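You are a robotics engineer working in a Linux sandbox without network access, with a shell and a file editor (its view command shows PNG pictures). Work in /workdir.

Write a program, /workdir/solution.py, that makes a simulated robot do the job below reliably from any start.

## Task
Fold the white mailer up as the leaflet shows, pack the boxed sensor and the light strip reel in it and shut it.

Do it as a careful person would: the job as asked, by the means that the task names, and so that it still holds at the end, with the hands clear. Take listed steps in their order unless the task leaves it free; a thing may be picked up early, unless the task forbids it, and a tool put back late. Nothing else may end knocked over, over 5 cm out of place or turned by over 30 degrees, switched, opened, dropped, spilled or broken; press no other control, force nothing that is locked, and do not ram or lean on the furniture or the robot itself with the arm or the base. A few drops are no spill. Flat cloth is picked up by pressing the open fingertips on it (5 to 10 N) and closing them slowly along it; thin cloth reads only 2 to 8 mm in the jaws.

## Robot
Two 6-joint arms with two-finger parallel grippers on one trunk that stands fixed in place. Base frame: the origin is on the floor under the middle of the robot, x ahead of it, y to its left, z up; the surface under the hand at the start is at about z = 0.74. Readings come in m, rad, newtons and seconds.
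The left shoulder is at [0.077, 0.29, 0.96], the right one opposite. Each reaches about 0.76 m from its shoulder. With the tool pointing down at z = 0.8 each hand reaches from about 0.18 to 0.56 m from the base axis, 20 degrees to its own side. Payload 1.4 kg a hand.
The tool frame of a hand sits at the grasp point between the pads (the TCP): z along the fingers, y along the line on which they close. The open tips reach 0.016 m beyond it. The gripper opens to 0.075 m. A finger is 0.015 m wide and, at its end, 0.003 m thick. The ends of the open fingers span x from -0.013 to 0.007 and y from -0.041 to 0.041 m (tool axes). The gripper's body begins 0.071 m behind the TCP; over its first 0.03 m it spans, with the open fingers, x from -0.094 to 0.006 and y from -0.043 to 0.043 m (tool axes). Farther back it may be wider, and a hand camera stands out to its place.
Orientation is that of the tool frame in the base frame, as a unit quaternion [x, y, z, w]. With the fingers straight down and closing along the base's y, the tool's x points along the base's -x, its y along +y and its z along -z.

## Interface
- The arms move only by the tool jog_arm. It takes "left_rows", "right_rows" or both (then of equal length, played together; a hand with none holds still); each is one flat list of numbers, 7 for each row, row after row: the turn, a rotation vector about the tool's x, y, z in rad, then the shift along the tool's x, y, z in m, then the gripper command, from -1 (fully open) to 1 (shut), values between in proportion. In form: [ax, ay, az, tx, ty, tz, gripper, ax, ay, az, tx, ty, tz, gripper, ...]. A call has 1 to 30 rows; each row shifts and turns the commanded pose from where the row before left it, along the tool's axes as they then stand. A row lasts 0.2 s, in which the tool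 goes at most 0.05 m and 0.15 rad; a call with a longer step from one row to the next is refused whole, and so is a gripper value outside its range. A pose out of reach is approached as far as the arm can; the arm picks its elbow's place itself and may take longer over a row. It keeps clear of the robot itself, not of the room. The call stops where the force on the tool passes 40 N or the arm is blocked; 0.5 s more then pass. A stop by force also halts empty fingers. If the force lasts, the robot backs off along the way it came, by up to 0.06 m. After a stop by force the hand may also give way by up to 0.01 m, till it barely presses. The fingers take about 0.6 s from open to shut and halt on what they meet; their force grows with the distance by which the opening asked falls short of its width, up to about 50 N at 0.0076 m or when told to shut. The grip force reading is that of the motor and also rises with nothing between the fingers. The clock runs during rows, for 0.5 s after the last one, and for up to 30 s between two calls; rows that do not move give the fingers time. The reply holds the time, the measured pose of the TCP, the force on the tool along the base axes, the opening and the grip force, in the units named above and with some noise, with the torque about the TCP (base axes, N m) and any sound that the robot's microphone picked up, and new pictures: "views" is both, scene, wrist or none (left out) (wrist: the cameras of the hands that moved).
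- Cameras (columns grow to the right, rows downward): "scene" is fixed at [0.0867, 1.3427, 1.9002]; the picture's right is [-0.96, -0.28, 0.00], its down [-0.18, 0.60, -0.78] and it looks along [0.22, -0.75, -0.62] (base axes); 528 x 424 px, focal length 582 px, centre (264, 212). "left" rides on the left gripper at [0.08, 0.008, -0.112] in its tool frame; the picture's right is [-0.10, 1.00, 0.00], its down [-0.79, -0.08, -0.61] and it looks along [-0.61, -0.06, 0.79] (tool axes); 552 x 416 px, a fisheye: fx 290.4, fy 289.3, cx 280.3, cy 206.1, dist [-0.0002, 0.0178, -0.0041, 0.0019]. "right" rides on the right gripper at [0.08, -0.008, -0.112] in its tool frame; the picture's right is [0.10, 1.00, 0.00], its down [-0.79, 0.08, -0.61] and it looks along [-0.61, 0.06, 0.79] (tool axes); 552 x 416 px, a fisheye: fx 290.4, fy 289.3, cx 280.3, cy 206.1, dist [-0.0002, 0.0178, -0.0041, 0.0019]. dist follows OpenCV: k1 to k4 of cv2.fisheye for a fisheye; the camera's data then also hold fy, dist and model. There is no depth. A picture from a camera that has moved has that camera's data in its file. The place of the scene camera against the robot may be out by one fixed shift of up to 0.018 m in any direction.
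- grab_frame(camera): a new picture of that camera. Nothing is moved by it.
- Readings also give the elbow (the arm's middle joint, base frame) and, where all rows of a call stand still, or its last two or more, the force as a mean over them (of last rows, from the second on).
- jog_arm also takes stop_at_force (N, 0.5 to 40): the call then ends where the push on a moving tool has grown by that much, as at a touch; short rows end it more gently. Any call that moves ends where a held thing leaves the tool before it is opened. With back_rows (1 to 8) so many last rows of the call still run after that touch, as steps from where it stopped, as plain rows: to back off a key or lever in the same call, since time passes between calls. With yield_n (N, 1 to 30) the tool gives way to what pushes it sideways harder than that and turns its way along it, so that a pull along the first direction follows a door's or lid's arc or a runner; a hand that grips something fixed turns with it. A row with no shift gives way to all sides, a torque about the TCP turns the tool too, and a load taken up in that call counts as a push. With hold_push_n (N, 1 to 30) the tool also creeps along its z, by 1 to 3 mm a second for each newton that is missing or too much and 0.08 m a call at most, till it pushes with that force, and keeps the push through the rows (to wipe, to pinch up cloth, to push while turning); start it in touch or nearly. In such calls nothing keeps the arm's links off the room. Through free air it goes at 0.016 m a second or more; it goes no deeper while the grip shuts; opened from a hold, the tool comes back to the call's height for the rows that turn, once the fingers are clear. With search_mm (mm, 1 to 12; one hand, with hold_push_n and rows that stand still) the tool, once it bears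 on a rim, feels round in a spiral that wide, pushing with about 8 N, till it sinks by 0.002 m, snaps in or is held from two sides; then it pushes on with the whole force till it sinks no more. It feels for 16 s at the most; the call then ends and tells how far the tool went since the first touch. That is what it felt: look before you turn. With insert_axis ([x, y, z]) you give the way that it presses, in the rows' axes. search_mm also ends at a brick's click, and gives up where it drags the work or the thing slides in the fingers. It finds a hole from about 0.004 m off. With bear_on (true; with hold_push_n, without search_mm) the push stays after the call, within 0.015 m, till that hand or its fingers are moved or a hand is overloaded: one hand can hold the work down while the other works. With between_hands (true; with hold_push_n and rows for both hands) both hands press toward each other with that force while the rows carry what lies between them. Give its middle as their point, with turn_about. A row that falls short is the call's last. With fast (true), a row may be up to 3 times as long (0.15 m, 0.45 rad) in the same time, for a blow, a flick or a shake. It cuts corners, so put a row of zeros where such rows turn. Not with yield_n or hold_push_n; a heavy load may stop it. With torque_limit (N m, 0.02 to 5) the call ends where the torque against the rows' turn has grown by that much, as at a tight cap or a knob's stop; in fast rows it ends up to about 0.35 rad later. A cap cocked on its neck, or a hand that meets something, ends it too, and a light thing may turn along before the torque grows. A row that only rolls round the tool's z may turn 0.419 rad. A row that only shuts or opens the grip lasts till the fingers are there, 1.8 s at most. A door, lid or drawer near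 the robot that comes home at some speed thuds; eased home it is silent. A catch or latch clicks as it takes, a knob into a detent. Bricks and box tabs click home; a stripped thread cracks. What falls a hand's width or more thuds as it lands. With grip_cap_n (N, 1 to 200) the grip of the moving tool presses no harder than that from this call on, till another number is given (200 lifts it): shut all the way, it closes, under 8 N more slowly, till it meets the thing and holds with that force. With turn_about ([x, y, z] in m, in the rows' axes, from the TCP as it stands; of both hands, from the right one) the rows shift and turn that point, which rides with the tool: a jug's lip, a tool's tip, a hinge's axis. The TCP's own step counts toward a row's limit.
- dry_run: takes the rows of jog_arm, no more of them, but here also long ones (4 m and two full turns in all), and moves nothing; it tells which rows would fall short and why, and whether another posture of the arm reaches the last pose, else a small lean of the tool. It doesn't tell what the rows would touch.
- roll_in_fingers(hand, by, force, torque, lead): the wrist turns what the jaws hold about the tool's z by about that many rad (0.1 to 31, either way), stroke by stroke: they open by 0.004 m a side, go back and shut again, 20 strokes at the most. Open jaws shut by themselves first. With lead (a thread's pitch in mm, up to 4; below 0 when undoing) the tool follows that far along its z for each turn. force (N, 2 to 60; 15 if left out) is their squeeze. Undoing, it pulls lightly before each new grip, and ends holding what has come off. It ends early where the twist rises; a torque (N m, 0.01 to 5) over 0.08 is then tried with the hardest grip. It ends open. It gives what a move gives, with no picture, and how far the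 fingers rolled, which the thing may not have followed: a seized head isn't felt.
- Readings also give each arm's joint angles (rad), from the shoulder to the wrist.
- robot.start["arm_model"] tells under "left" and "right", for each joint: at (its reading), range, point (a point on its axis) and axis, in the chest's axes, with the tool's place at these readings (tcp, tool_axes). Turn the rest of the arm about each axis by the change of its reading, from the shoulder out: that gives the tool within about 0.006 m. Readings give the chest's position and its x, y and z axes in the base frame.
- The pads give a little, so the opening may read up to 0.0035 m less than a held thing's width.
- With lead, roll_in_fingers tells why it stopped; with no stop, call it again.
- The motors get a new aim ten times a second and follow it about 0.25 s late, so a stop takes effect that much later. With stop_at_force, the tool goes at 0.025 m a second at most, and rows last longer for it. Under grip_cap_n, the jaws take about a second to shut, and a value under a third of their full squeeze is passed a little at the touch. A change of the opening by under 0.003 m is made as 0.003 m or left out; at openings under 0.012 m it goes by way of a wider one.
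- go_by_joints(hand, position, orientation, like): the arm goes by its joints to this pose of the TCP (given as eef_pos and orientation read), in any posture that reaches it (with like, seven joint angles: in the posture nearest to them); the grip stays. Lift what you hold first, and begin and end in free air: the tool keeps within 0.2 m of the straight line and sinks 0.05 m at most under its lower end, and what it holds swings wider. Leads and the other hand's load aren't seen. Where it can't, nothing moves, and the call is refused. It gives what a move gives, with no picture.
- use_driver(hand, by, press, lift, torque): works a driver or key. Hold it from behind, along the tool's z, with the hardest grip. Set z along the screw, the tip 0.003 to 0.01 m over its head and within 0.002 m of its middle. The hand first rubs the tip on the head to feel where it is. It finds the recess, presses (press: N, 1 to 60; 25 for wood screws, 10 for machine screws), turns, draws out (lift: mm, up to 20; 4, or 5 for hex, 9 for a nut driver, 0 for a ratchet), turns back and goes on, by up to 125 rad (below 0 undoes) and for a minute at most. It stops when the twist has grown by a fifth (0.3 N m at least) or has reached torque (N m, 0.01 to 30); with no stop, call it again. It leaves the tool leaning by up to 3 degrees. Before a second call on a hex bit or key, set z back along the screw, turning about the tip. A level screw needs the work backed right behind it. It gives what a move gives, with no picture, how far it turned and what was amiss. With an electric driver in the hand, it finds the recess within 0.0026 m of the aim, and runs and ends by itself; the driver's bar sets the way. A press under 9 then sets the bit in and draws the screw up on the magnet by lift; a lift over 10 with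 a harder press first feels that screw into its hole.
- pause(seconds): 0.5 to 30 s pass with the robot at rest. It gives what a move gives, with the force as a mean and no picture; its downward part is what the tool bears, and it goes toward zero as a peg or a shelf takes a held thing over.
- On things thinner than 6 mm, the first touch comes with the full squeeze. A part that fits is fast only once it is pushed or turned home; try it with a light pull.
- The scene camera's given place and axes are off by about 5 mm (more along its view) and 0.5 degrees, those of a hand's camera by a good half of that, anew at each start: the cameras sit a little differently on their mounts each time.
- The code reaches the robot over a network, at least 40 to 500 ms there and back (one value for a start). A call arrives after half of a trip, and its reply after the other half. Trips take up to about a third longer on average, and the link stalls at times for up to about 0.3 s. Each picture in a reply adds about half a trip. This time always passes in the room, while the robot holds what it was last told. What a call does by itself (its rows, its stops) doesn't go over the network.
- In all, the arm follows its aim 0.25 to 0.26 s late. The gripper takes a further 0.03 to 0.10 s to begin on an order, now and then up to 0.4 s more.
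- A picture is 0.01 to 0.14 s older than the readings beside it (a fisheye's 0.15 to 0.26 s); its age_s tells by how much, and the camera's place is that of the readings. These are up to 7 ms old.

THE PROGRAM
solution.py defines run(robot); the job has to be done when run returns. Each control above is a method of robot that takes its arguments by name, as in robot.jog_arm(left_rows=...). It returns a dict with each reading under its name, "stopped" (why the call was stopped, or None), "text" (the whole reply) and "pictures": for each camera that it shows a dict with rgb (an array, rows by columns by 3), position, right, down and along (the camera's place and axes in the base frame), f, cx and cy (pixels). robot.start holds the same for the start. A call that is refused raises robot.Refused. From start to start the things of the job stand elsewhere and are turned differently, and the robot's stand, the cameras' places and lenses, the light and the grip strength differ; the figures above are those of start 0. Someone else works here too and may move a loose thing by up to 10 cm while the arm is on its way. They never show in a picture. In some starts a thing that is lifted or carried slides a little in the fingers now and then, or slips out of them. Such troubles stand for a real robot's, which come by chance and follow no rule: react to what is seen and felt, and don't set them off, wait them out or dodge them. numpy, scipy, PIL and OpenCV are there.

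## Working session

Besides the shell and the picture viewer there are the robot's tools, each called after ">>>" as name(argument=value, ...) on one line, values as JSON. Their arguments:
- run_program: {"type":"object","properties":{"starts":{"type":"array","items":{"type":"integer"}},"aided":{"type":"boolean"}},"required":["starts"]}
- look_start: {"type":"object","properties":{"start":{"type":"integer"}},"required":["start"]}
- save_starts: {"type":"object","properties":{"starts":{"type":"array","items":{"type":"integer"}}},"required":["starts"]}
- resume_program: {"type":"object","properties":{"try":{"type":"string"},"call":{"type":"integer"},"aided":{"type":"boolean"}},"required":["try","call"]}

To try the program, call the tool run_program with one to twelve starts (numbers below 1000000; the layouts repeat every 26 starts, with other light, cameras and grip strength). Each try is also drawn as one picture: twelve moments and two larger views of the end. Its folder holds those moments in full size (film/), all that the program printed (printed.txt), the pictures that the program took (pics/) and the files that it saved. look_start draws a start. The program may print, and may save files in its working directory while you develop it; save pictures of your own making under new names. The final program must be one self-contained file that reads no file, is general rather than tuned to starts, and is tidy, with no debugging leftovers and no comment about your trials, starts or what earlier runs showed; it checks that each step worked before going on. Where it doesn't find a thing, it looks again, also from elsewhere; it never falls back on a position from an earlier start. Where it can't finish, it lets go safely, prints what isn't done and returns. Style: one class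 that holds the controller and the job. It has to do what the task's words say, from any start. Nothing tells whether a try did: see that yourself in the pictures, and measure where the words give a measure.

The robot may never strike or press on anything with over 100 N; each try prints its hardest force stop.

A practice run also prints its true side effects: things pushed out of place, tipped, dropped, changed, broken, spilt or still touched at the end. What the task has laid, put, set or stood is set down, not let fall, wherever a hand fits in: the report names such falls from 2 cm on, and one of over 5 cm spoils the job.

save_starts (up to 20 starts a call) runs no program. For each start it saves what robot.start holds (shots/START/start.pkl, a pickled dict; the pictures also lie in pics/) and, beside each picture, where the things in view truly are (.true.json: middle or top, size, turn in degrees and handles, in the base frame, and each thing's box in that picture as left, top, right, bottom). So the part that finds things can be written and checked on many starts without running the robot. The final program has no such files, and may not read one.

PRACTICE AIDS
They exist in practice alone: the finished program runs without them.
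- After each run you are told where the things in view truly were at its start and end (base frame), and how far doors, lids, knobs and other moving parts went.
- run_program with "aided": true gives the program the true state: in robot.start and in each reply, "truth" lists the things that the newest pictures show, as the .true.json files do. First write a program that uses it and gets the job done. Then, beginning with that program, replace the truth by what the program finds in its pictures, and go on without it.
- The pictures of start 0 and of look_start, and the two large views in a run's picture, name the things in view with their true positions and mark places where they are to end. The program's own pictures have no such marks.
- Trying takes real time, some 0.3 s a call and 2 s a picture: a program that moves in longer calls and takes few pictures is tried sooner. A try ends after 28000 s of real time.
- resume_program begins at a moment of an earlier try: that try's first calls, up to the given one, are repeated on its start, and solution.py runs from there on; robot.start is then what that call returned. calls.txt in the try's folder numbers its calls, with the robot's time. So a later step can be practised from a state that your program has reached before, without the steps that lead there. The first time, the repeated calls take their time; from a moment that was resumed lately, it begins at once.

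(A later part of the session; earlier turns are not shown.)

```bash
cd /workdir; cat src/d_fold.py
```

```text
    # ---------------------------------------------------------------- the front and back walls

    def ear_path(self, steps, push):
        """Places, tool axes and forces with which the right jaws, holding the front ear, give the front wall and it these angles."""
        path = []
        for angle, ear in steps:
            place = self.on_card(("front ear", -1), (-95, -104, -1.5), {"front": angle, ("front ear", -1): ear})[0]
            slant = np.interp(angle, [0, 20, 60], [8, 20, 45])
            path.append((place, about(Y, angle) @ tool(0, slant, ear - 90), push * about(Y, angle) @ Z))
        return zip(*path)

    def start_front(self):
        """Lifts the front wall by its ear, so that its edge stays off the table, and flattens the ear, which would jam."""
        self.shovel(-1, -95, 141.5, 90, np.interp(self.state[0], [385, 405], [2, 10]), 25)
        self.point[-1] = TIP - 1.5 * Y
        self.set_jaws(-1, 0, 30, 4)
        self.note("gap", self.gap(-1), self.where(-1))
        self.follow(-1, *self.ear_path([(8, 43), (18, 40), (30, 36), (44, 28), (56, 14), (66, -6)], 7))
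        self.note("peak", self.where(-1), peek=1)
        self.follow(-1, *self.ear_path([(52, 0), (40, 10)], 1))
        self.assume("front", 28)
        self.assume(("front ear", -1), 8)
        self.set_jaws(-1, 20, rest=1)
        self.back_out(-1, 55, 25)

    def front_path(self, angles, push=None):
        """Places, tool axes and forces with which the shut right fingers swing the front wall.

        Up to half way they push on its free edge, which friction then carries up; farther on they push on its face.
        """
        path = []
        for angle in angles:
            axes = about(Y, -np.interp(angle, [40, 90, 140], [17, 5, -8])) @ tool(90, 28)
            edge, card = self.on_card("front", (-119, -55, -1.5), {"front": angle})
            face = self.on_card("front", (-np.interp(angle, [100, 135], [107, 113]), -55, -5), {"front": angle})[0]
            depth = min(14, (edge[2] - 3) / -axes[2, 2])
            share, force = np.interp(angle, [75, 95], [0, 1]), push or np.interp(angle, [120, 145, 162], [4.5, 10, 20])
            along = np.interp(angle, [20, 45, 70], [5.5, 3.5, 0]) * card[:, 0]
            path.append(((1 - share) * (edge + axes @ [0, 3.5 + depth / 7, depth]) + share * face, axes, force * card[:, 2] + along))
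        return zip(*path)

    def crease_front(self):
        """Folds the front wall nearly onto the floor, from where it springs back to upright."""
        start = self.angle("front")
        angles = [start] + [angle for angle in (18, 25, 34, 46, 60, 74, 88, 104, 120, 134, 144, 152, 158, 162) if angle > start + 3]
        places, axes, forces = self.front_path(angles)
        self.point[-1] = lowest_edge(axes[0])
        self.settle(-1, [places[0] + [-8, 0, 50], places[0] - 8 * X], axes[0], 0, tolerance=2)
        self.move(-1, places[0], force=3 * X, stride=3, rest=0)
        self.follow(-1, places[1:], axes[1:], forces[1:], stride=6)
        self.robot.pause(seconds=2)
        self.note("peak", self.where(-1), peek=1)
        self.follow(-1, *self.front_path([150, 128, 104, 80], push=1))
        self.assume("front", 90)
        for s in HAND:
            self.assume(("front ear", s), -36, 12)
        self.move(-1, [self.where(-1) + [-10, 0, 50], (-60, -45, 130)], force=(0, 0, 0))

    def fold_front(self):
        for _ in self.until_bent("front", 80):
            started = self.angle("front") > 14
            if not started:
                self.align(self.bench(112), FLAT_GRIPS)
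                self.hover({1: self.aside(1)})
                self.start_fold(("front ear", -1))
            self.hover({1: ((20, 55, 85), tool(0, 8, 30), 0), -1: ((-95, -170, 90), tool(0, 10, -45), 25)})
            self.see(1)
            self.pin(1, 20, 25, tool(0, 8, 30), 28)
            if not started:
                self.start_front()
            self.hover({-1: ((-120, -100, 110), tool(60, 25), 0)})
            self.see(-1, {"front": (0, 110), ("front ear", -1): (-55, 45)})
            if self.angle("front") > 14:
                self.crease_front()
                self.see(-1, {"front": (0, 110)})
            self.let_go(1)

    def wing_path(self, angles, push=2.2):
        """Places, tool axes and forces with which the left jaws, as a fork round a wing of the lid, swing the back wall."""
        path = []
        for angle in angles:
            wing = np.interp(angle, [0, 10, 20, 40, 60, 80, 100, 130, 150], [45, 35, 25, 20, 15, 5, 0, -10, -16])
            slant = np.interp(angle, [0, 10, 20, 40, 60, 80, 140], [-25, -20, -10, 5, 15, 35, 45])
            place = self.on_card(("wing", 1), (185, 96, -1.5), {"back": angle, "lid": 0, ("wing", 1): wing})[0]
            path.append((place, about(Y, -angle) @ tool(0, -slant, 90 - wing), push * about(Y, -angle) @ Z))
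        return zip(*path)

    def start_back(self):
        """Lifts the back wall half way while the right hand holds the floor down, and keeps the wing in the left jaws."""
        self.start_fold(("wing", 1))
        self.hover({1: ((185, 170, 90), tool(0, 25, 45), 0), -1: ((-10, -20, 110), tool(0, 18), 75)})
        self.see(-1)
        self.press(-1, -10, -10, tool(0, 18), 20)
        self.shovel(1, 185, 136, 82, 25, 25)
        self.follow(1, *self.wing_path([3, 10, 20, 34, 50, 68, 84]))
        self.follow(1, *self.wing_path([66, 48], push=0.5))
        self.assume("back", 46)
        self.let_go(-1)

    def fork_wing(self):
        """Puts the left jaws round the wing of a back wall that is partly up."""
        (place,), (axes,), _ = self.wing_path([self.angle("back")])
        gap = np.interp(self.angle("back"), [15, 40], [40, 66])
        self.hover({1: (place + [0, 110, 30], axes, gap)})
        self.settle(1, [place - 60 * axes[:, 2], place], tolerance=3)
        self.set_jaws(1, 9)

    def fold_back(self):
        """Folds the back wall far over, from where it springs back to nearly upright."""
        for _ in self.until_bent("back", 60):
            self.start_back() if self.angle("back") < 15 else self.fork_wing()
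            self.hover({-1: ((0, -150, 75), tool(0, 10, -35), 0)})
            self.look(-1)
            self.pin(-1, 0, -149, tool(0, 10, -35), 28)
            self.follow(1, *self.wing_path([a for a in (48, 68, 88, 106, 122, 134, 143, 149) if a > self.angle("back") + 8]))
            self.note("peak", peek=-1)
            self.robot.pause(seconds=3)
            self.follow(1, *self.wing_path([130, 105, 80], push=0.7))
            self.assume("back", 76)
            self.assume(("wing", 1), 7)
            self.back_out(1, 65, 30)
            self.let_go(-1)
            self.hover({s: ((-15, s * 200, 140), tool(0, 12, s * 30), 0) for s in HAND})
            self.see(1, {"back": (0, 110), ("wing", 1): (-30, 50)})

    # ---------------------------------------------------------------- the ears

    def back_ear_path(self, s, angles, push=2.5):
        """Places, tool axes and forces with which shut fingers swing a back ear in."""
        path = []
        for angle in angles:
            share = np.clip(angle / 135, 0, 1)
            place, card = self.on_card(("back ear", s), (71, s * 130, -7), {("back ear", s): angle})
            path.append((place, tool(s * 15 * share, 38 * share, s * (43 - 15 * share)), push * card[:, 2]))
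        return zip(*path)

    def fold_back_ear(self, s):
        start = self.angle(("back ear", s))
        places, axes, forces = self.back_ear_path(s, [start] + [a for a in (20, 42, 64, 86, 106, 124, 140, 152) if a > start + 8])
        clear = places[0] - 12 * unit(forces[0])
        self.hover({s: (clear - 70 * axes[0][:, 2] + 30 * Z, axes[0], 0)})
        self.settle(s, [clear - 30 * axes[0][:, 2], clear], tolerance=2)
        self.follow(s, places[1:], axes[1:], forces[1:])
        self.note("peak", peek=s)
        self.follow(s, *self.back_ear_path(s, [125, 98, 70], push=0.5))
        self.assume(("back ear", s), 76)
        self.assume("back", self.angle("back"))
        self.back_out(s, 90)

    def front_ear_path(self, s, angles, wall=None):
        """Places and tool axes of jaws that hold a front ear from above."""
        path = []
        for angle in angles:
            place, card = self.on_card(("front ear", s), (-93, s * 124, 0), {("front ear", s): angle, "front": wall or self.angle("front")})
            path.append((place, card @ np.c_[-s * Y, -s * Z, X]))
        return zip(*path)

    def fold_front_ear(self, s):
        """The rear finger gets behind a front ear and sweeps it into the jaws, which turn it in."""
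        start = max(self.angle(("front ear", s)), 22)
        (behind, place), (_, axes) = self.front_ear_path(s, [self.angle(("front ear", s)) - 24, start])
        behind -= s * 30 * axes[:, 1]
        self.hover({s: (behind - 70 * axes[:, 2], axes, 60)})
        self.settle(s, behind, tolerance=2.5)
        self.move(s, place, jaws=12, stride=8, rest=0)
        self.set_jaws(s, 0, 20, 4)
        self.note("gap", self.gap(s))
        self.touched = True
        if self.gap(s) > 0.4:
            self.move(s, *self.front_ear_path(s, [a for a in range(30, 160, 18) if a > start], 87), swing=0.14, rest=4)
            self.note("peak", peek=-s)
            self.move(s, *self.front_ear_path(s, [135, 115], 87), swing=0.14, rest=0)
            self.move(s, *self.front_ear_path(s, [100, 85], 92), swing=0.14)
            self.assume(("front ear", s), 85)
        self.set_jaws(s, 30)
        self.move(s, self.where(s) + 60 * Z)

    def fold_ears(self, s):
        """Turns in both ears of one side while the other hand holds the blank down."""
        back, front = ("back ear", s), ("front ear", s)
        if self.angle(back) > 62 and self.angle(front) > 70:
            return
        self.hover({hand: ((-15, hand * 200, 140), tool(0, 12, hand * 30), 0) for hand in HAND})
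        self.see(-s)
        self.pin(-s, -15, -s * 149, tool(0, 12, -s * 32), 26)
        self.see(s, {front: (-55, 100)})
        for _ in self.until_bent(back, 62):
            self.fold_back_ear(s)
            self.see(s, {"back": (40, 100), back: (-10, 110)})
        for _ in self.until_bent(front, 70):
            self.fold_front_ear(s)
            self.see(s, {"front": (65, 105), front: (-55, 110)})
        self.let_go(-s)

    # ---------------------------------------------------------------- the side walls

    @staticmethod
    def beside(s):
        """The pose of a hand that waits beside a side wall and looks at it."""
        return (-5, s * 240, 110), tool(0, 15, s * 45), 25

    def hold_by_ear(self, s):
        """Takes a back ear, stands the back wall upright by it, and presses it onto the floor.

        An ear on a wall that leans back is too high for the side wall to be rolled over it.
        """
        def place(wall, ear):
            return self.on_card(("back ear", s), (88, s * 127, 0), {"back": wall, ("back ear", s): ear})[0]

        for _ in range(3):
            self.hover({s: ((-20, s * 90, 140), tool(0, 22), 34)})
            self.see(s)
            wall, tilt = self.angle("back"), 38
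            start, axes = place(wall, self.angle(("back ear", s))), tool(0, np.clip(tilt + wall - 87, 5, tilt))
            self.settle(s, [start - 70 * axes[:, 2], start], axes, tolerance=2.5)
            self.set_jaws(s, 0, 35, 5)
            self.note("gap", self.gap(s))
            if self.gap(s) > 0.4:
                self.move(s, [place(89, 88)] * 2, tool(0, tilt, -s * 3), [-X - 2 * Z, -10 * Z], stride=8)
                self.assume(("back ear", s), 92, 6)
                for _ in range(3):
                    self.assume("back", 88, 5)
                    self.see(-s)
                    self.note("back", self.angle("back"), tilt)
                    if abs(self.angle("back") - 88.5) < 2:
                        break
                    tilt += np.clip(1.5 * (88.5 - self.angle("back")), -4, 4)
                    self.move(s, place(89, 88), tool(0, tilt, -s * 3))
                return
            self.release(s)
        raise Unfinished("the mailer could not be held by its ear")

    def hold_by_wall(self, s, x, z, tilt, goal):
        """Takes a finished side wall from above, slides the tray to a pose, and holds it down there."""
        axes, place = tool(0, tilt), np.array([x, s * 90, z])
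        for _ in range(3):
            self.hover({s: (place + [-15, s * 10, 70], axes, 36)})
            self.see(s)
            self.settle(s, [place + [-8, 0, 45], place], tolerance=2)
            self.set_jaws(s, 0, 45, 5)
            self.note("gap", self.gap(s))
            if 5 < self.gap(s) < 14:
                place = self.where(s)
                if self.off(goal) > 1:
                    self.forget(POSE, goal, [4, 4, 0.04])
                self.move(s, [place] * 2, axes, [0 * Z, -10 * Z], stride=8, swing=0.05)
                return
            self.release(s)
        raise Unfinished("the mailer could not be held by its wall")

    def release(self, s):
        """Lets go of the ear or wall that a hand holds."""
        self.move(s, self.where(s), force=(0, 0, 0), rest=0)
        self.set_jaws(s, 32)
        self.move(s, self.where(s) + [-20, 0, 70], rest=0)

    def side_path(self, s, angles, push=2.3):
        """Places, tool axes and forces with which the jaws, as a fork round the inner wall, swing the outer wall."""
        path = []
        for angle in angles:
            inner, tilt = np.interp(angle, [0, 40], [45, 10]), np.interp(angle, [14, 74], [15, ROLL_TILT + 3])
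            place = self.on_card(("inner", s), (-5, s * 178, -1.5), {("outer", s): angle, ("top", s): 0, ("inner", s): inner})[0]
            path.append((place, tool(0, tilt, s * (90 - angle - inner)), push * about(X, s * angle) @ Z))
        return zip(*path)

    def start_side(self, s):
        """Lifts the outer wall to upright, from where it springs back half way."""
        self.shovel(s, -5, 221, 164, 15, 45)
        self.follow(s, *self.side_path(s, [5, 14, 26, 42, 58, 74, 88]))
        self.note("peak", peek=-s)
        self.follow(s, *self.side_path(s, [66, 44], push=0.4))
        self.assume(("outer", s), 42)
        self.assume(("inner", s), 19)
        self.back_out(s, 75, 25)

    def roll_path(self, s, steps):
        """Places of the inner fingertip on the inner wall, tool axes, forces and openings.

        A step holds the outer, top and inner angle, the distance from the inner crease, the tool's lean, the force, and
        the opening. With no opening given, the other finger holds the outer wall upright and the force is downward.
        """
        path = []
        for outer, top, inner, along, lean, force, *gap in steps:
            angles = {("outer", s): outer, ("top", s): top, ("inner", s): inner}
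            place, card = self.on_card(("inner", s), (ROLL_X, s * (163 + along), -1.5), angles)
            opening = gap[0] if gap else (96 - s * place[1]) / np.cos(np.radians(lean))
            path.append((place, tool(0, ROLL_TILT, s * lean), force * (card[:, 2] if gap else -Z), opening))
        return zip(*path)

    def approach(self, s, place, axes, gap):
        """Brings a hand from beside a side wall, along its fingers, to a place."""
        self.move(s, [(ROLL_X, s * 250, self.where(s)[2]), place - 50 * axes[:, 2], place], axes, jaws=gap)

    def raise_side(self, s):
        """Pushes the outer wall upright and bends its top over. The top gives only while the finger pushes close to it."""
        raising = [(self.angle(("outer", s)) - 14, 0, 20, 16, 68, 0, 0), (56, 2, 22, 15, 66, 2, 0), (72, 2, 22, 15, 60, 2.2, 20),
                   (89, 4, 23, 15, 52, 2.5, 45)]
        bending = [(90, top, inner, 14, 45, force, 45) for top, inner, force in
                   ((10, 28, 6), (20, 31, 10), (38, 33, 12), (62, 35, 13), (90, 35, 13))]
        places, axes, forces, gaps = self.roll_path(s, raising + bending)
        self.point[s] = TIP
        self.approach(s, places[0], axes[0], 0)
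        self.follow(s, places[1:], axes[1:], forces[1:], gaps[1:], finger=-s)
        self.note("bent", places[-1] - self.where(s), side=s)
        self.follow(s, *self.roll_path(s, [(90, 72, 25, 18, 38, 2), (90, 68, 24, 34, 26, 1.5), (90, 68, 24, 50, 18, 1.5)]), finger=-s)

    def prop_side(self, s):
        """Pushes a side that has sprung open upright again, with the other finger over its fold."""
        angles = np.linspace(self.angle(("outer", s)) - 14, 90, 5)
        places = [self.on_card(("outer", s), (ROLL_X, s * 139, -1.5), {("outer", s): angle})[0] for angle in angles]
        axes = [tool(0, ROLL_TILT, s * lean) for lean in np.linspace(55, 38, 5)]
        self.point[s] = TIP + s * 33 * Y
        self.approach(s, places[0], axes[0], 66)
        self.follow(s, places[1:], axes[1:], (0, -s * 3.5, 0))
        self.follow(s, *self.roll_path(s, [(90, 55, 55, 46, 30, 1), (90, 60, 60, 48, 20, 1.5)]), finger=-s)

    def roll_side(self, s):
        """Folds the inner wall down with a finger far out on it, since the tabs get over the floor only when pushed from close by."""
        sprung = self.angle(("top", s)) + self.angle(("inner", s)) > 70
        self.prop_side(s) if sprung else self.raise_side(s)
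        steps = [(86, 29, 50, 15, 2), (97, 39, 49, 11, 2.5), (97, 56, 48, 5, 2), (97, 66, 47, -3, 1)]
        self.follow(s, *self.roll_path(s, [(90, *step) for step in steps[int(sprung):]]), finger=-s)

    def squeeze_side(self, s):
        """Squeezes the inner wall against the outer one, rocking it until its tabs are over their slots."""
        self.point[s] = TIP
        place = np.array([ROLL_X, s * 89, self.where(s)[2]])
        self.set_jaws(s, 0, 35, 5)
        self.note("squeezed", self.gap(s), self.where(s), side=s)
        for lean in -6, 8, -6, 8, -6:
            if self.gap(s) < 12:
                break
            self.move(s, place, tool(0, ROLL_TILT, s * lean), (0, 0, 0), swing=0.05, rest=2)
            self.note("rocked", self.gap(s), self.where(s), side=s)

    def seat_tabs(self, s):
        """Leans the jaws inward, so that the inner pad draws the tabs down into their slots, and lets go."""
        self.release(-s)
        self.hover({-s: self.beside(-s)})
        self.set_jaws(s, 0, 14, 1)
        for lean in 9, 13, 17, 21:
            self.move(s, self.where(s), tool(0, ROLL_TILT, -s * lean), -7 * Z, swing=0.05)
            self.note("leant", lean, self.gap(s), self.where(s), np.degrees(self.true_arm(s)[1][1, 2]), self.clicks, side=s)
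            if self.clicks:
                break
        place = self.where(s)
        self.move(s, place, force=(0, 0, 0))
        self.set_jaws(s, 38)
        self.note("open", self.gap(s), self.where(s), side=s)
        self.move(s, [place + 8 * Z, place + 90 * Z], tool(0, ROLL_TILT), rest=2)

    def side_closed(self, s):
        """Looks whether a side that was rolled stands closed or has sprung open."""
        for ear in "front ear", "back ear":
            self.assume((ear, s), 88, 3)
        self.doubt(POSE, [4, 4, 0.04])
        shapes = np.radians([(90, 82, 98), (52, 58, 48), (51, 42, 63)])
        self.refit_from(self.take_view(s), [ANGLE[name, s] for name in ("outer", "top", "inner")], shapes, 0.07)
        self.see(s)
        return self.angle(("outer", s)) > 80

    def click_side(self, s):
        """Presses the tabs fully home from the top of the wall."""
        axes, place = tool(0, ROLL_TILT), np.array([ROLL_X, s * 87.5, 62])
        self.point[s] = lowest_edge(axes)
        self.settle(s, place + 13 * Z, axes, 3)
        self.move(s, place - 3 * Z, stride=3)
        self.move(s, [place] * 3, force=np.outer([-6, -13, -20], Z), rest=2)
        self.note("pressed", self.where(s), self.felt(s), side=s)
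        self.let_go(s, 45)

    def lock(self, s):
        """Notes that a side is locked, so that its panels and the walls at its ears move no more."""
        self.locked.add(s)
        for panel in "front", "back", *((name, s) for name in SIDE_PANELS if name != "wing"):
            self.assume(panel, 89.7, 0.3)
            self.loose.discard(ANGLE[panel])

    def fold_side(self, s):
        """Rolls one side over its ears until its tabs click home, while the other hand holds the mailer."""
        outer, inner = ("outer", s), ("inner", s)
        if not self.locked:
            self.align(self.bench(62), SIDE_GRIPS)
        for _ in self.until(lambda: s in self.locked, f"the tabs of the {HAND[s]} side do not click home"):
            self.hover({s: self.beside(s)})
            self.hold_by_wall(-s, -12, 35, 32, self.bench(62)) if -s in self.locked else self.hold_by_ear(-s)
            self.see(s)
            for _ in self.until_bent(outer, 25):
                self.start_fold(inner)
                self.hover({s: self.beside(s)})
                self.start_side(s)
                self.see(s, {outer: (0, 95)})
            self.clicks = 0
            self.roll_side(s)
            self.squeeze_side(s)
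            self.seat_tabs(s)
            if self.side_closed(s):
                self.click_side(s)
            if self.clicks and self.side_closed(s):
                self.lock(s)
```

```bash
cd /workdir; cat src/c_job.py; cat src/g_run.py
```

```text
    # ---------------------------------------------------------------- keeping track of the mailer

    def seek_angle(self, view, panel, span):
        """Tries a panel at all angles of a span and takes the one that shows best. Tells whether the view bears on it."""
        angles, state, scores = np.arange(span[0], span[1] + 1, 2.5), self.state.copy(), []
        for state[ANGLE[panel]] in np.radians(angles):
            scores.append(self.match(view, state))
        expected = 3 * np.exp(-((angles - self.angle(panel)) / 15) ** 2)
        self.assume(panel, angles[np.argmax(scores + expected)], 4.5)
        return np.ptp(scores) > 4

    def refit(self, view):
        """Fits the state to a view, from where it is and from the likely shifts. Gives the edges found, or 0 if too few."""
        state, cov, best = self.state.copy(), self.cov.copy(), None
        for shift in [np.zeros(3)] + self.likely_shifts(view):
            self.state, self.cov = state.copy(), cov.copy()
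            if shift.any():
                if np.linalg.norm((best[1][POSE] - state[POSE] - shift) * [1, 1, 150]) < 7:
                    break
                self.state[POSE] += shift
                self.doubt(POSE, [6, 6, 0.05])
            fitted, spread, edges = self.fit(view, self.state, (8, 5, 4, 3) if shift.any() else (14, 9, 6, 4, 3))
            score = edges["found"].sum() - 0.3 * (~edges["found"]).sum() - 8 * shift.any()
            if best is None or score > best[0]:
                best = score, fitted, spread, edges
        found, outline = best[3]["found"], ~best[3]["rim"]
        self.note("edges", seen=best[3])
        good = found.sum() >= 35 and found[outline].sum() > 0.55 * outline.sum()
        self.state, self.cov = best[1:3] if good else (state, cov)
        return found.sum() * good

    def refit_from(self, view, indices, guesses, spread):
        """Fits the state to a view from several guesses of some of its entries, and keeps the best fit."""
        before = best = 0, self.state, self.cov
        for guess in guesses:
            self.state, self.cov = before[1].copy(), before[2].copy()
            self.forget(indices, guess, spread)
            best = max(best, (self.refit(view), self.state, self.cov), key=lambda fitted: fitted[0])
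        _, self.state, self.cov = best
        return best[0]

    def look(self, s, spans={}, widely=False):
        """Updates the estimate from a hand's picture, seeking the angles of some panels over spans of degrees.

        Tells whether the mailer and those panels were seen.
        """
        view = self.take_view(s)
        self.arrive(s, view["q"])
        if self.touched:
            self.doubt(POSE, [4, 4, 0.04])
            bent = [k for k in self.loose if abs(self.state[k]) > 0.05]
            self.doubt(bent, 0.03)
        good = self.refit(view)
        for panel, span in spans.items():
            good = good or self.refit_from(view, [ANGLE[panel]], np.radians(np.arange(*span, 20)), 0.15)
        if widely and not good:
            good = self.refit_from(view, POSE, self.state[POSE] + np.mgrid[-100:101:50, -100:101:50, :1].reshape(3, -1).T, [15, 15, 0.15])
        if spans:
            shown = [self.seek_angle(view, panel, span) for panel, span in spans.items()]
            good = self.refit(view) and all(shown)
        self.touched &= not good
        return bool(good)

    def see(self, s, spans={}):
        """Looks with a hand from where it is and, if that fails, from other places."""
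        pose = self.where(s), self.axes(s), self.jaws[s]
        if self.look(s, spans):
            return
        for x, y, z, heading, tilt in (330, 190, 230, 0, 15), (400, 230, 230, -60, 15), (300, 300, 300, -25, 15):
            self.hover({s: (*self.in_base((x, s * y, z), tool(s * heading, tilt)), 75)})
            if self.look(s, spans, widely=True):
                self.hover({s: pose})
                return
        raise Unfinished("the mailer is not to be seen as it should be")

    def overview(self, spans={}):
        """Looks at the mailer from above with both hands."""
        self.hover({s: (*self.in_base((330, s * 170, 240), tool(0, 18)), 75) for s in HAND})
        if not [s for s in HAND if self.look(s, spans)]:
            flat = abs(self.state[3:2 + len(PANELS)]).max() < 0.4
            if not (flat and self.find_blank(self.take_view(1))):
                self.see(1, spans)
            self.look(-1, spans)

    def find_blank(self, view):
        """Seeks the flat blank anywhere in a view."""
        before, best = (self.state.copy(), self.cov.copy()), None
        self.arrive(view["s"], view["q"])
        for pose in self.search_mailer(view):
            self.forget(POSE, pose, [50, 50, 0.2])
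            state, cov, edges = self.fit(view, self.state, (20, 14, 9, 6, 4, 3))
            found = edges["found"][~edges["rim"]]
            if found.sum() > 120 and found.mean() > 0.75 and (best is None or found.mean() > best[0]):
                best = found.mean(), state, cov
        self.state, self.cov = best[1:] if best else before
        return best is not None

    def survey(self, rise):
        """Looks over the table from several postures, which calibrates the arms. Tells whether the blank was found."""
        views = {s: [] for s in HAND}
        for x, y, z, heading, tilt in (310, 170, 300, 0, 12), (380, 130, 250, -50, 5), (330, 330, 300, 25, 10), (330, 170, 300, -10, 25):
            self.hover({s: (*self.in_base((x, s * y, z + rise), tool(s * heading, tilt)), 75) for s in HAND})
            for s in HAND:
                views[s].append(self.take_view(s))
        for s in HAND:
            self.calibrate_camera(views[s])
        views, found = [view for pair in zip(*views.values()) for view in pair], False
        for view in views:
            if not found:
                found = self.find_blank(view)
                continue
            self.arrive(view["s"], view["q"])
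            state, cov, edges = self.fit(view, self.state, (30, 20, 14, 9, 6, 4, 3))
            if edges["found"].sum() > 60 and edges["found"][~edges["rim"]].mean() > 0.75:
                self.state, self.cov = state, cov
        self.measure_table(views)
        for name in ITEMS:
            spotted = [each for each in (self.spot(name, view) for view in views) if each]
            if spotted:
                self.items[name] = max(spotted, key=lambda each: each[1])[0]
        return found

    def measure_table(self, views):
        """Finds the x at which the table top begins, and the x at which something stands on it behind the blank."""
        green, seen = (sum(self.table_map(view, view["green"] > level) for view in views) for level in (0.55, -np.inf))
        rows = np.flatnonzero((green[:, 75:275] > 0.5).sum(1) > 25)
        if len(rows):
            self.table_edge = 4.0 * rows[0] + 4
        origin, heading = self.frame()
        blank = np.zeros(green.shape, np.uint8)
        for outline in OUTLINE:
            corners = outline @ heading[:2, :2].T + origin[:2] + [0, 700]
            cv2.fillPoly(blank, [np.int32(corners[:, ::-1] / 4)], 1)
        taken = (green < 0.2 * seen) & (cv2.dilate(blank, np.ones((7, 7), np.uint8)) == 0)
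        rows = np.flatnonzero(cv2.morphologyEx(np.uint8(taken), cv2.MORPH_OPEN, np.ones((3, 3), np.uint8))[165:, 155:196].any(1))
        if len(rows):
            self.table_end = 660 + 4.0 * rows[0]

    # ---------------------------------------------------------------- handling card

    def in_base(self, place, axes):
        """A place and tool axes of the base frame (height over the table) in the mailer frame."""
        origin, heading = self.frame()
        return (np.add(place, [0, 0, TABLE]) - origin) @ heading, heading.T @ axes

    def axes(self, s):
        """The tool axes at which a hand aims, in the mailer frame."""
        return self.frame()[1].T @ self.aim[s][1]

    def aside(self, s):
        """The pose of a hand that keeps out of the way."""
        return *self.in_base((300, s * 330, 220), tool(0, 10)), self.jaws[s]

    def margin(self, s, place, axes):
        """How far (rad) the arm is from a limit with the fingertips at a place of the mailer frame."""
        origin, heading = self.frame()
        return inverse(s, origin + heading @ (place - axes @ TIP), heading @ axes)[1]

    def felt(self, s):
        """The force on a hand, in the mailer frame."""
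        return np.array(self.reading[HAND[s] + "_force"]) @ self.frame()[1]

    def torque(self, s):
        """The torque (N mm) on a hand about its TCP, in the mailer frame."""
        return np.array(self.reading[HAND[s] + "_wrist_torque"]) * 1000 @ self.frame()[1]

    def press(self, s, x, y, axes, force):
        """Holds flat card down with both open fingertips, rocking the hand until they bear evenly."""
        self.point[s] = lowest_edge(axes)
        self.settle(s, [(x, y, 40), (x, y, 10)], axes, 75, tolerance=1.5)
        self.move(s, (x, y, 2), stride=4, rest=0)
        self.move(s, (x, y, 2), force=-15 * Z, rest=1)
        rocker = unit(np.cross(axes[:, 1], Z))
        for _ in range(4):
            excess = self.torque(s) @ rocker / (15 * 75)
            if abs(excess) < 0.2:
                break
            axes = about(rocker, 3 * np.clip(excess, -0.6, 0.6)) @ axes
            self.move(s, (x, y, 2), axes, rest=0)
        self.move(s, (x, y, 2), force=-force * Z, rest=0)

    def pin(self, s, x, y, axes, force):
        """Holds flat card down with the shut fingertips."""
        self.point[s] = lowest_edge(axes)
        self.settle(s, [(x, y, 45), (x, y, 10)], axes, 0, tolerance=1.5)
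        self.move(s, (x, y, 2), stride=4, rest=0)
        self.move(s, [(x, y, 2)] * 3, force=np.outer([0.2, 0.6, 1], -force * Z), rest=0)

    def land(self, s, place):
        """Sets the working point down on a level surface, and learns from the touch how high the hand truly is."""
        self.move(s, [place] * 2, force=[0 * Z, -7 * Z], stride=4)
        self.arrive(s, self.read_joints(s))
        tcp, axes, points, joints = self.true_arm(s)
        row = np.zeros((1, STATE_SIZE))
        row[0, ARM[s] + JOINTS] = np.cross(joints, tcp + axes @ self.point[s] - points)[:, 2] @ self.error_basis(s, self.last_posture[s])
        miss = place[2] - self.where(s)[2] - 0.1 * self.felt(s)[2]
        self.note("land", miss, self.felt(s))
        if self.felt(s)[2] > 3 and abs(miss) < 8:
            self.learn(row, [miss], 0.6)

    def let_go(self, s, rise=80):
        """Takes the load off a hand that presses, and lifts it."""
        self.move(s, self.where(s) + np.outer([0, 6, rise], Z), force=(0, 0, 0), rest=0)

    def back_out(self, s, distance, gap=None):
        """Draws a hand back along its fingers."""
        self.move(s, self.where(s) - distance * self.axes(s)[:, 2], force=(0, 0, 0), jaws=gap, rest=0)

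    def bench(self, lead):
        """The pose in which the mailer is worked on: square to the robot, its middle at least lead from the table's edge."""
        best = np.clip(self.table_end - 297, 388, 402) if self.angle("back") < 30 else 410
        return np.array([max(best, self.table_edge + lead), 0, 0])

    def off(self, goal):
        """How far the mailer is from a pose, in units of what is still good enough."""
        return abs(np.r_[self.state[:2] - goal[:2], wrapped(self.state[2] - goal[2])] / [8, 15, 0.055]).max()

    def align(self, goal, grips):
        """Slides the blank to a pose."""
        for attempt in range(8):
            if self.off(goal) < 1 + attempt / 6:
                return
            self.drag(goal, grips)
            self.overview()
        raise Unfinished("the blank could not be slid into place")

    def drag(self, goal, choice):
        """Slides the blank toward a pose under a fingertip of each hand, as far as they reach with a choice of grips."""
        origin, heading = self.frame()
        swing, shift = wrapped(goal[2] - self.state[2]), np.r_[goal[:2] - origin[:2], 0] @ heading
        axes = {s: heading.T @ tool(-s * 10, 8, s * 6) for s in HAND}

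        def route(grip, share, count=4):
            return np.array([shift * part + turn(swing * part * Z) @ grip + 3 * Z for part in np.linspace(0, share, count)])

        def room(s, path):
            reach = min(self.margin(s, place + lift * Z, axes[s]) for place in path for lift in (-25, 90))
            return min(reach - 0.1, ((origin + path @ heading.T)[:, 0].min() - max(self.table_edge + 15, 310)) / 200)

        options = []
        for share in 1, 0.6, 0.35, 0.15:
            routes = [route(grip, share) for grip in choice]
            rooms = {s: [room(s, path) for path in routes] for s in HAND}
            for i, j in np.ndindex(len(choice), len(choice)):
                merit = min(rooms[1][i], rooms[-1][j], (((routes[i] - routes[j]) @ heading[1]).min() - 160) / 600)
                options.append((merit + share * (merit > 0), share, {1: choice[i], -1: choice[j]}))
        _, share, grips = max(options, key=lambda option: option[0])
        self.note("drag", _, share, *grips.values())
        paths = {s: route(grips[s], share, int(share * (np.linalg.norm(shift) + 160 * abs(swing)) / 18) + 2) for s in HAND}
        self.hover({s: (paths[s][0] + 85 * Z, axes[s], 0) for s in HAND})
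        self.point = {s: lowest_edge(axes[s]) for s in HAND}
        self.play({s: self.plan(s, paths[s][0] + 9 * Z) for s in HAND})
        self.play({s: self.plan(s, [paths[s][0]] * 3, force=np.outer([0, -3, -9], Z), stride=4) for s in HAND}, rest=0)
        first, extra = {s: self.where(s) for s in HAND}, {s: 4.5 * unit(paths[s][1] - paths[s][0]) for s in HAND}
        beyond = {s: 5 * unit(paths[s][-1] - paths[s][-2]) for s in HAND}
        for k in [*range(1, len(paths[1])), *[-1] * 6]:
            ahead = {s: paths[s][k] + first[s] - paths[s][0] + beyond[s] * (k < 0) for s in HAND}
            if k < 0 and max((ahead[s] - self.where(s)) @ unit(beyond[s]) for s in HAND) < 2:
                break
            if not self.play({s: self.plan(s, ahead[s], force=extra[s] - 9 * Z, stride=9) for s in HAND}, rest=0):
                break
            extra = {s: self.make_up(s, ahead[s], extra[s]) for s in HAND}
        last = {s: self.where(s) for s in HAND}
        self.play({s: self.plan(s, last[s] + np.outer([0, 8, 80], Z), force=(0, 0, 0)) for s in HAND}, rest=0)
        last = {s: last[s] - 1.4 * beyond[s] for s in HAND}
        before, after = (complex(*(each[1] - each[-1])[:2]) for each in (first, last))
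        turned = np.angle(after / before)
        moved = (last[1] + last[-1] - turn(turned * Z) @ (first[1] + first[-1])) / 2
        self.forget(POSE, [*(origin + heading @ moved)[:2], wrapped(self.state[2] + turned)], [10, 10, 0.08])
        self.note("expected", self.state[:2], np.degrees(self.state[2]))

    def pinch_up(self, s, edge, level, gap, lift):
        """Starts a fold: one fingertip presses inside the crease, the other pinches the free edge and lifts it."""
        hinge = s * X
        edge = np.add(edge, s * 4 * Y)
        self.point[s] = lowest_edge(level) + s * gap / 2 * Y
        self.settle(s, edge + 35 * Z, about(hinge, -3) @ level, gap, tolerance=2)
        self.look(s)
        self.settle(s, edge + 8 * Z, tolerance=1.2)
        self.move(s, [edge] * 2, force=[0 * Z, -6 * Z], stride=4, rest=0)
        roll = -3.0
        for _ in range(8):
            self.move(s, edge, about(hinge, roll) @ level, -25 * Z, stride=4, rest=0)
            share = 0.5 - self.torque(s) @ hinge / (25 * gap)
            self.note("share", roll, share, self.where(s), self.felt(s), trace=s)
            if 0.62 < share < 0.9:
                break
            roll += np.clip(3.5 * (0.76 - share), -1.2, 1.8)
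        self.set_jaws(s, gap - 24, 8.5, 5)
        self.point[s] = lowest_edge(level) - s * self.gap(s) / 2 * Y
        place = self.where(s) * [1, 1, 0] + 2 * Z
        self.note("gap", self.gap(s), place, roll, share)
        self.move(s, [place] * 3, [about(hinge, part) @ level for part in (roll + 2, 28, lift)], np.outer([-30, -30, -23], Z), swing=0.07)
        self.note("gap", self.gap(s), self.where(s), self.felt(s), peek=s)
        self.set_jaws(s, 75, rest=2)
        self.move(s, [place + 4 * Z, place + 45 * Z], [about(hinge, lift) @ level, about(hinge, 10) @ level], (0, 0, 0))

    def shovel(self, s, x, edge, crease, tilt, gap):
        """Slides the lower finger under a flap whose fold is started, and brings the upper one near its face."""
        axes = tool(0, tilt, s * 45)
        self.point[s] = lowest_edge(axes) + s * (gap / 2 + 3) * Y
        self.settle(s, [(x, s * (edge + 16), 35), (x, s * (edge + 13), 6)], axes, gap, tolerance=2)
        self.land(s, (x, s * (edge + 13), 0))
        self.move(s, (x, s * (edge + 13), 2), force=(0, 0, 0), rest=0)
        self.note("hover", self.where(s), self.felt(s))
        self.follow(s, [(x, s * y, 2.5) for y in np.linspace(edge, crease + 25, 3)], axes, (0, -s * 1.5, 0.5), stride=6)
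        self.point[s] = TIP + s * 4.5 * Y
        self.move(s, (x, s * (crease + 12), 9.5), force=(0, -s * 2, 0), jaws=9, stride=2)

    def assume(self, panel, degrees, spread=8.0):
        """Sets what a panel's angle should be after a step."""
        self.forget([ANGLE[panel]], np.radians(degrees), np.radians(spread))

    @staticmethod
    def until(done, trouble, tries=4):
        """Yields a try for as long as something is not done, and gives up when the tries are spent."""
        for attempt in range(tries):
            if done():
                return
            yield attempt
        if not done():
            raise Unfinished(trouble)

    def until_bent(self, panel, degrees, tries=4):
        """Yields a try for as long as a panel is not seen to stand at some angle or more."""
        name = panel if panel in MIDDLE_PANELS else f"{HAND[panel[1]]} {panel[0]}"
        return self.until(lambda: self.angle(panel) >= degrees, f"the {name} panel does not keep its fold", tries)

    def start_fold(self, panel):
        """Lifts the edge of a flap that lies flat far enough for a finger to get under it."""
        s, (edge, tilt, gap, lift) = panel[1], STARTED[panel]
        level = tool(0, max(tilt, 15 * (self.angle("back") > 30)))
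        for _ in self.until_bent(panel, 10, tries=5):
            self.hover({s: (np.add(edge, [0, -s * 32, 85]), level, gap)})
            self.pinch_up(s, edge, level, gap, lift)
            self.assume(panel, 17)
            self.see(s, {panel: (0, 45)})

    # ---------------------------------------------------------------- the job

    def prepare(self):
        """Finds everything and clears the room that the blank needs."""
        if not any(self.survey(rise) for rise in (0, 50, -40)):
            raise Unfinished("the flat mailer is not to be seen")
        self.note("table", self.table_edge, self.table_end, *self.items.values())
        for name in ITEMS:
            self.make_room(name)

    def fold(self):
        self.fold_front()
        if self.angle("back") < 15:
            self.align(self.bench(62), SIDE_GRIPS)
            for s in -1, 1:
                self.hover({-s: self.aside(-s)})
                self.start_fold(("inner", s))
        self.fold_back()
        for s in -1, 1:
            self.fold_ears(s)
        for s in -1, 1:
            self.fold_side(s)

    def retire(self):
        """Lets go of everything and takes both hands out of the way."""
        for s in HAND:
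            self.move(s, self.where(s), force=(0, 0, 0), rest=0)
            self.set_jaws(s, min(max(self.gap(s) + 20, self.jaws[s]), 75))
            self.let_go(s, np.clip(130 - self.where(s)[2], 10, 90))
        for s in HAND:
            self.hover({s: self.aside(s)})

    def work(self):
        steps = [("finding the things", self.prepare), ("folding the mailer", self.fold), ("packing it", self.fill), ("shutting it", self.shut)]
        try:
            while steps:
                steps[0][1]()
                steps.pop(0)
        except (Unfinished, self.robot.Refused) as trouble:
            print(f"Stopped because {trouble}. Not done: {', '.join(name for name, _ in steps)}.")
        self.retire()


def run(robot):
    MailerJob(robot).work()
```

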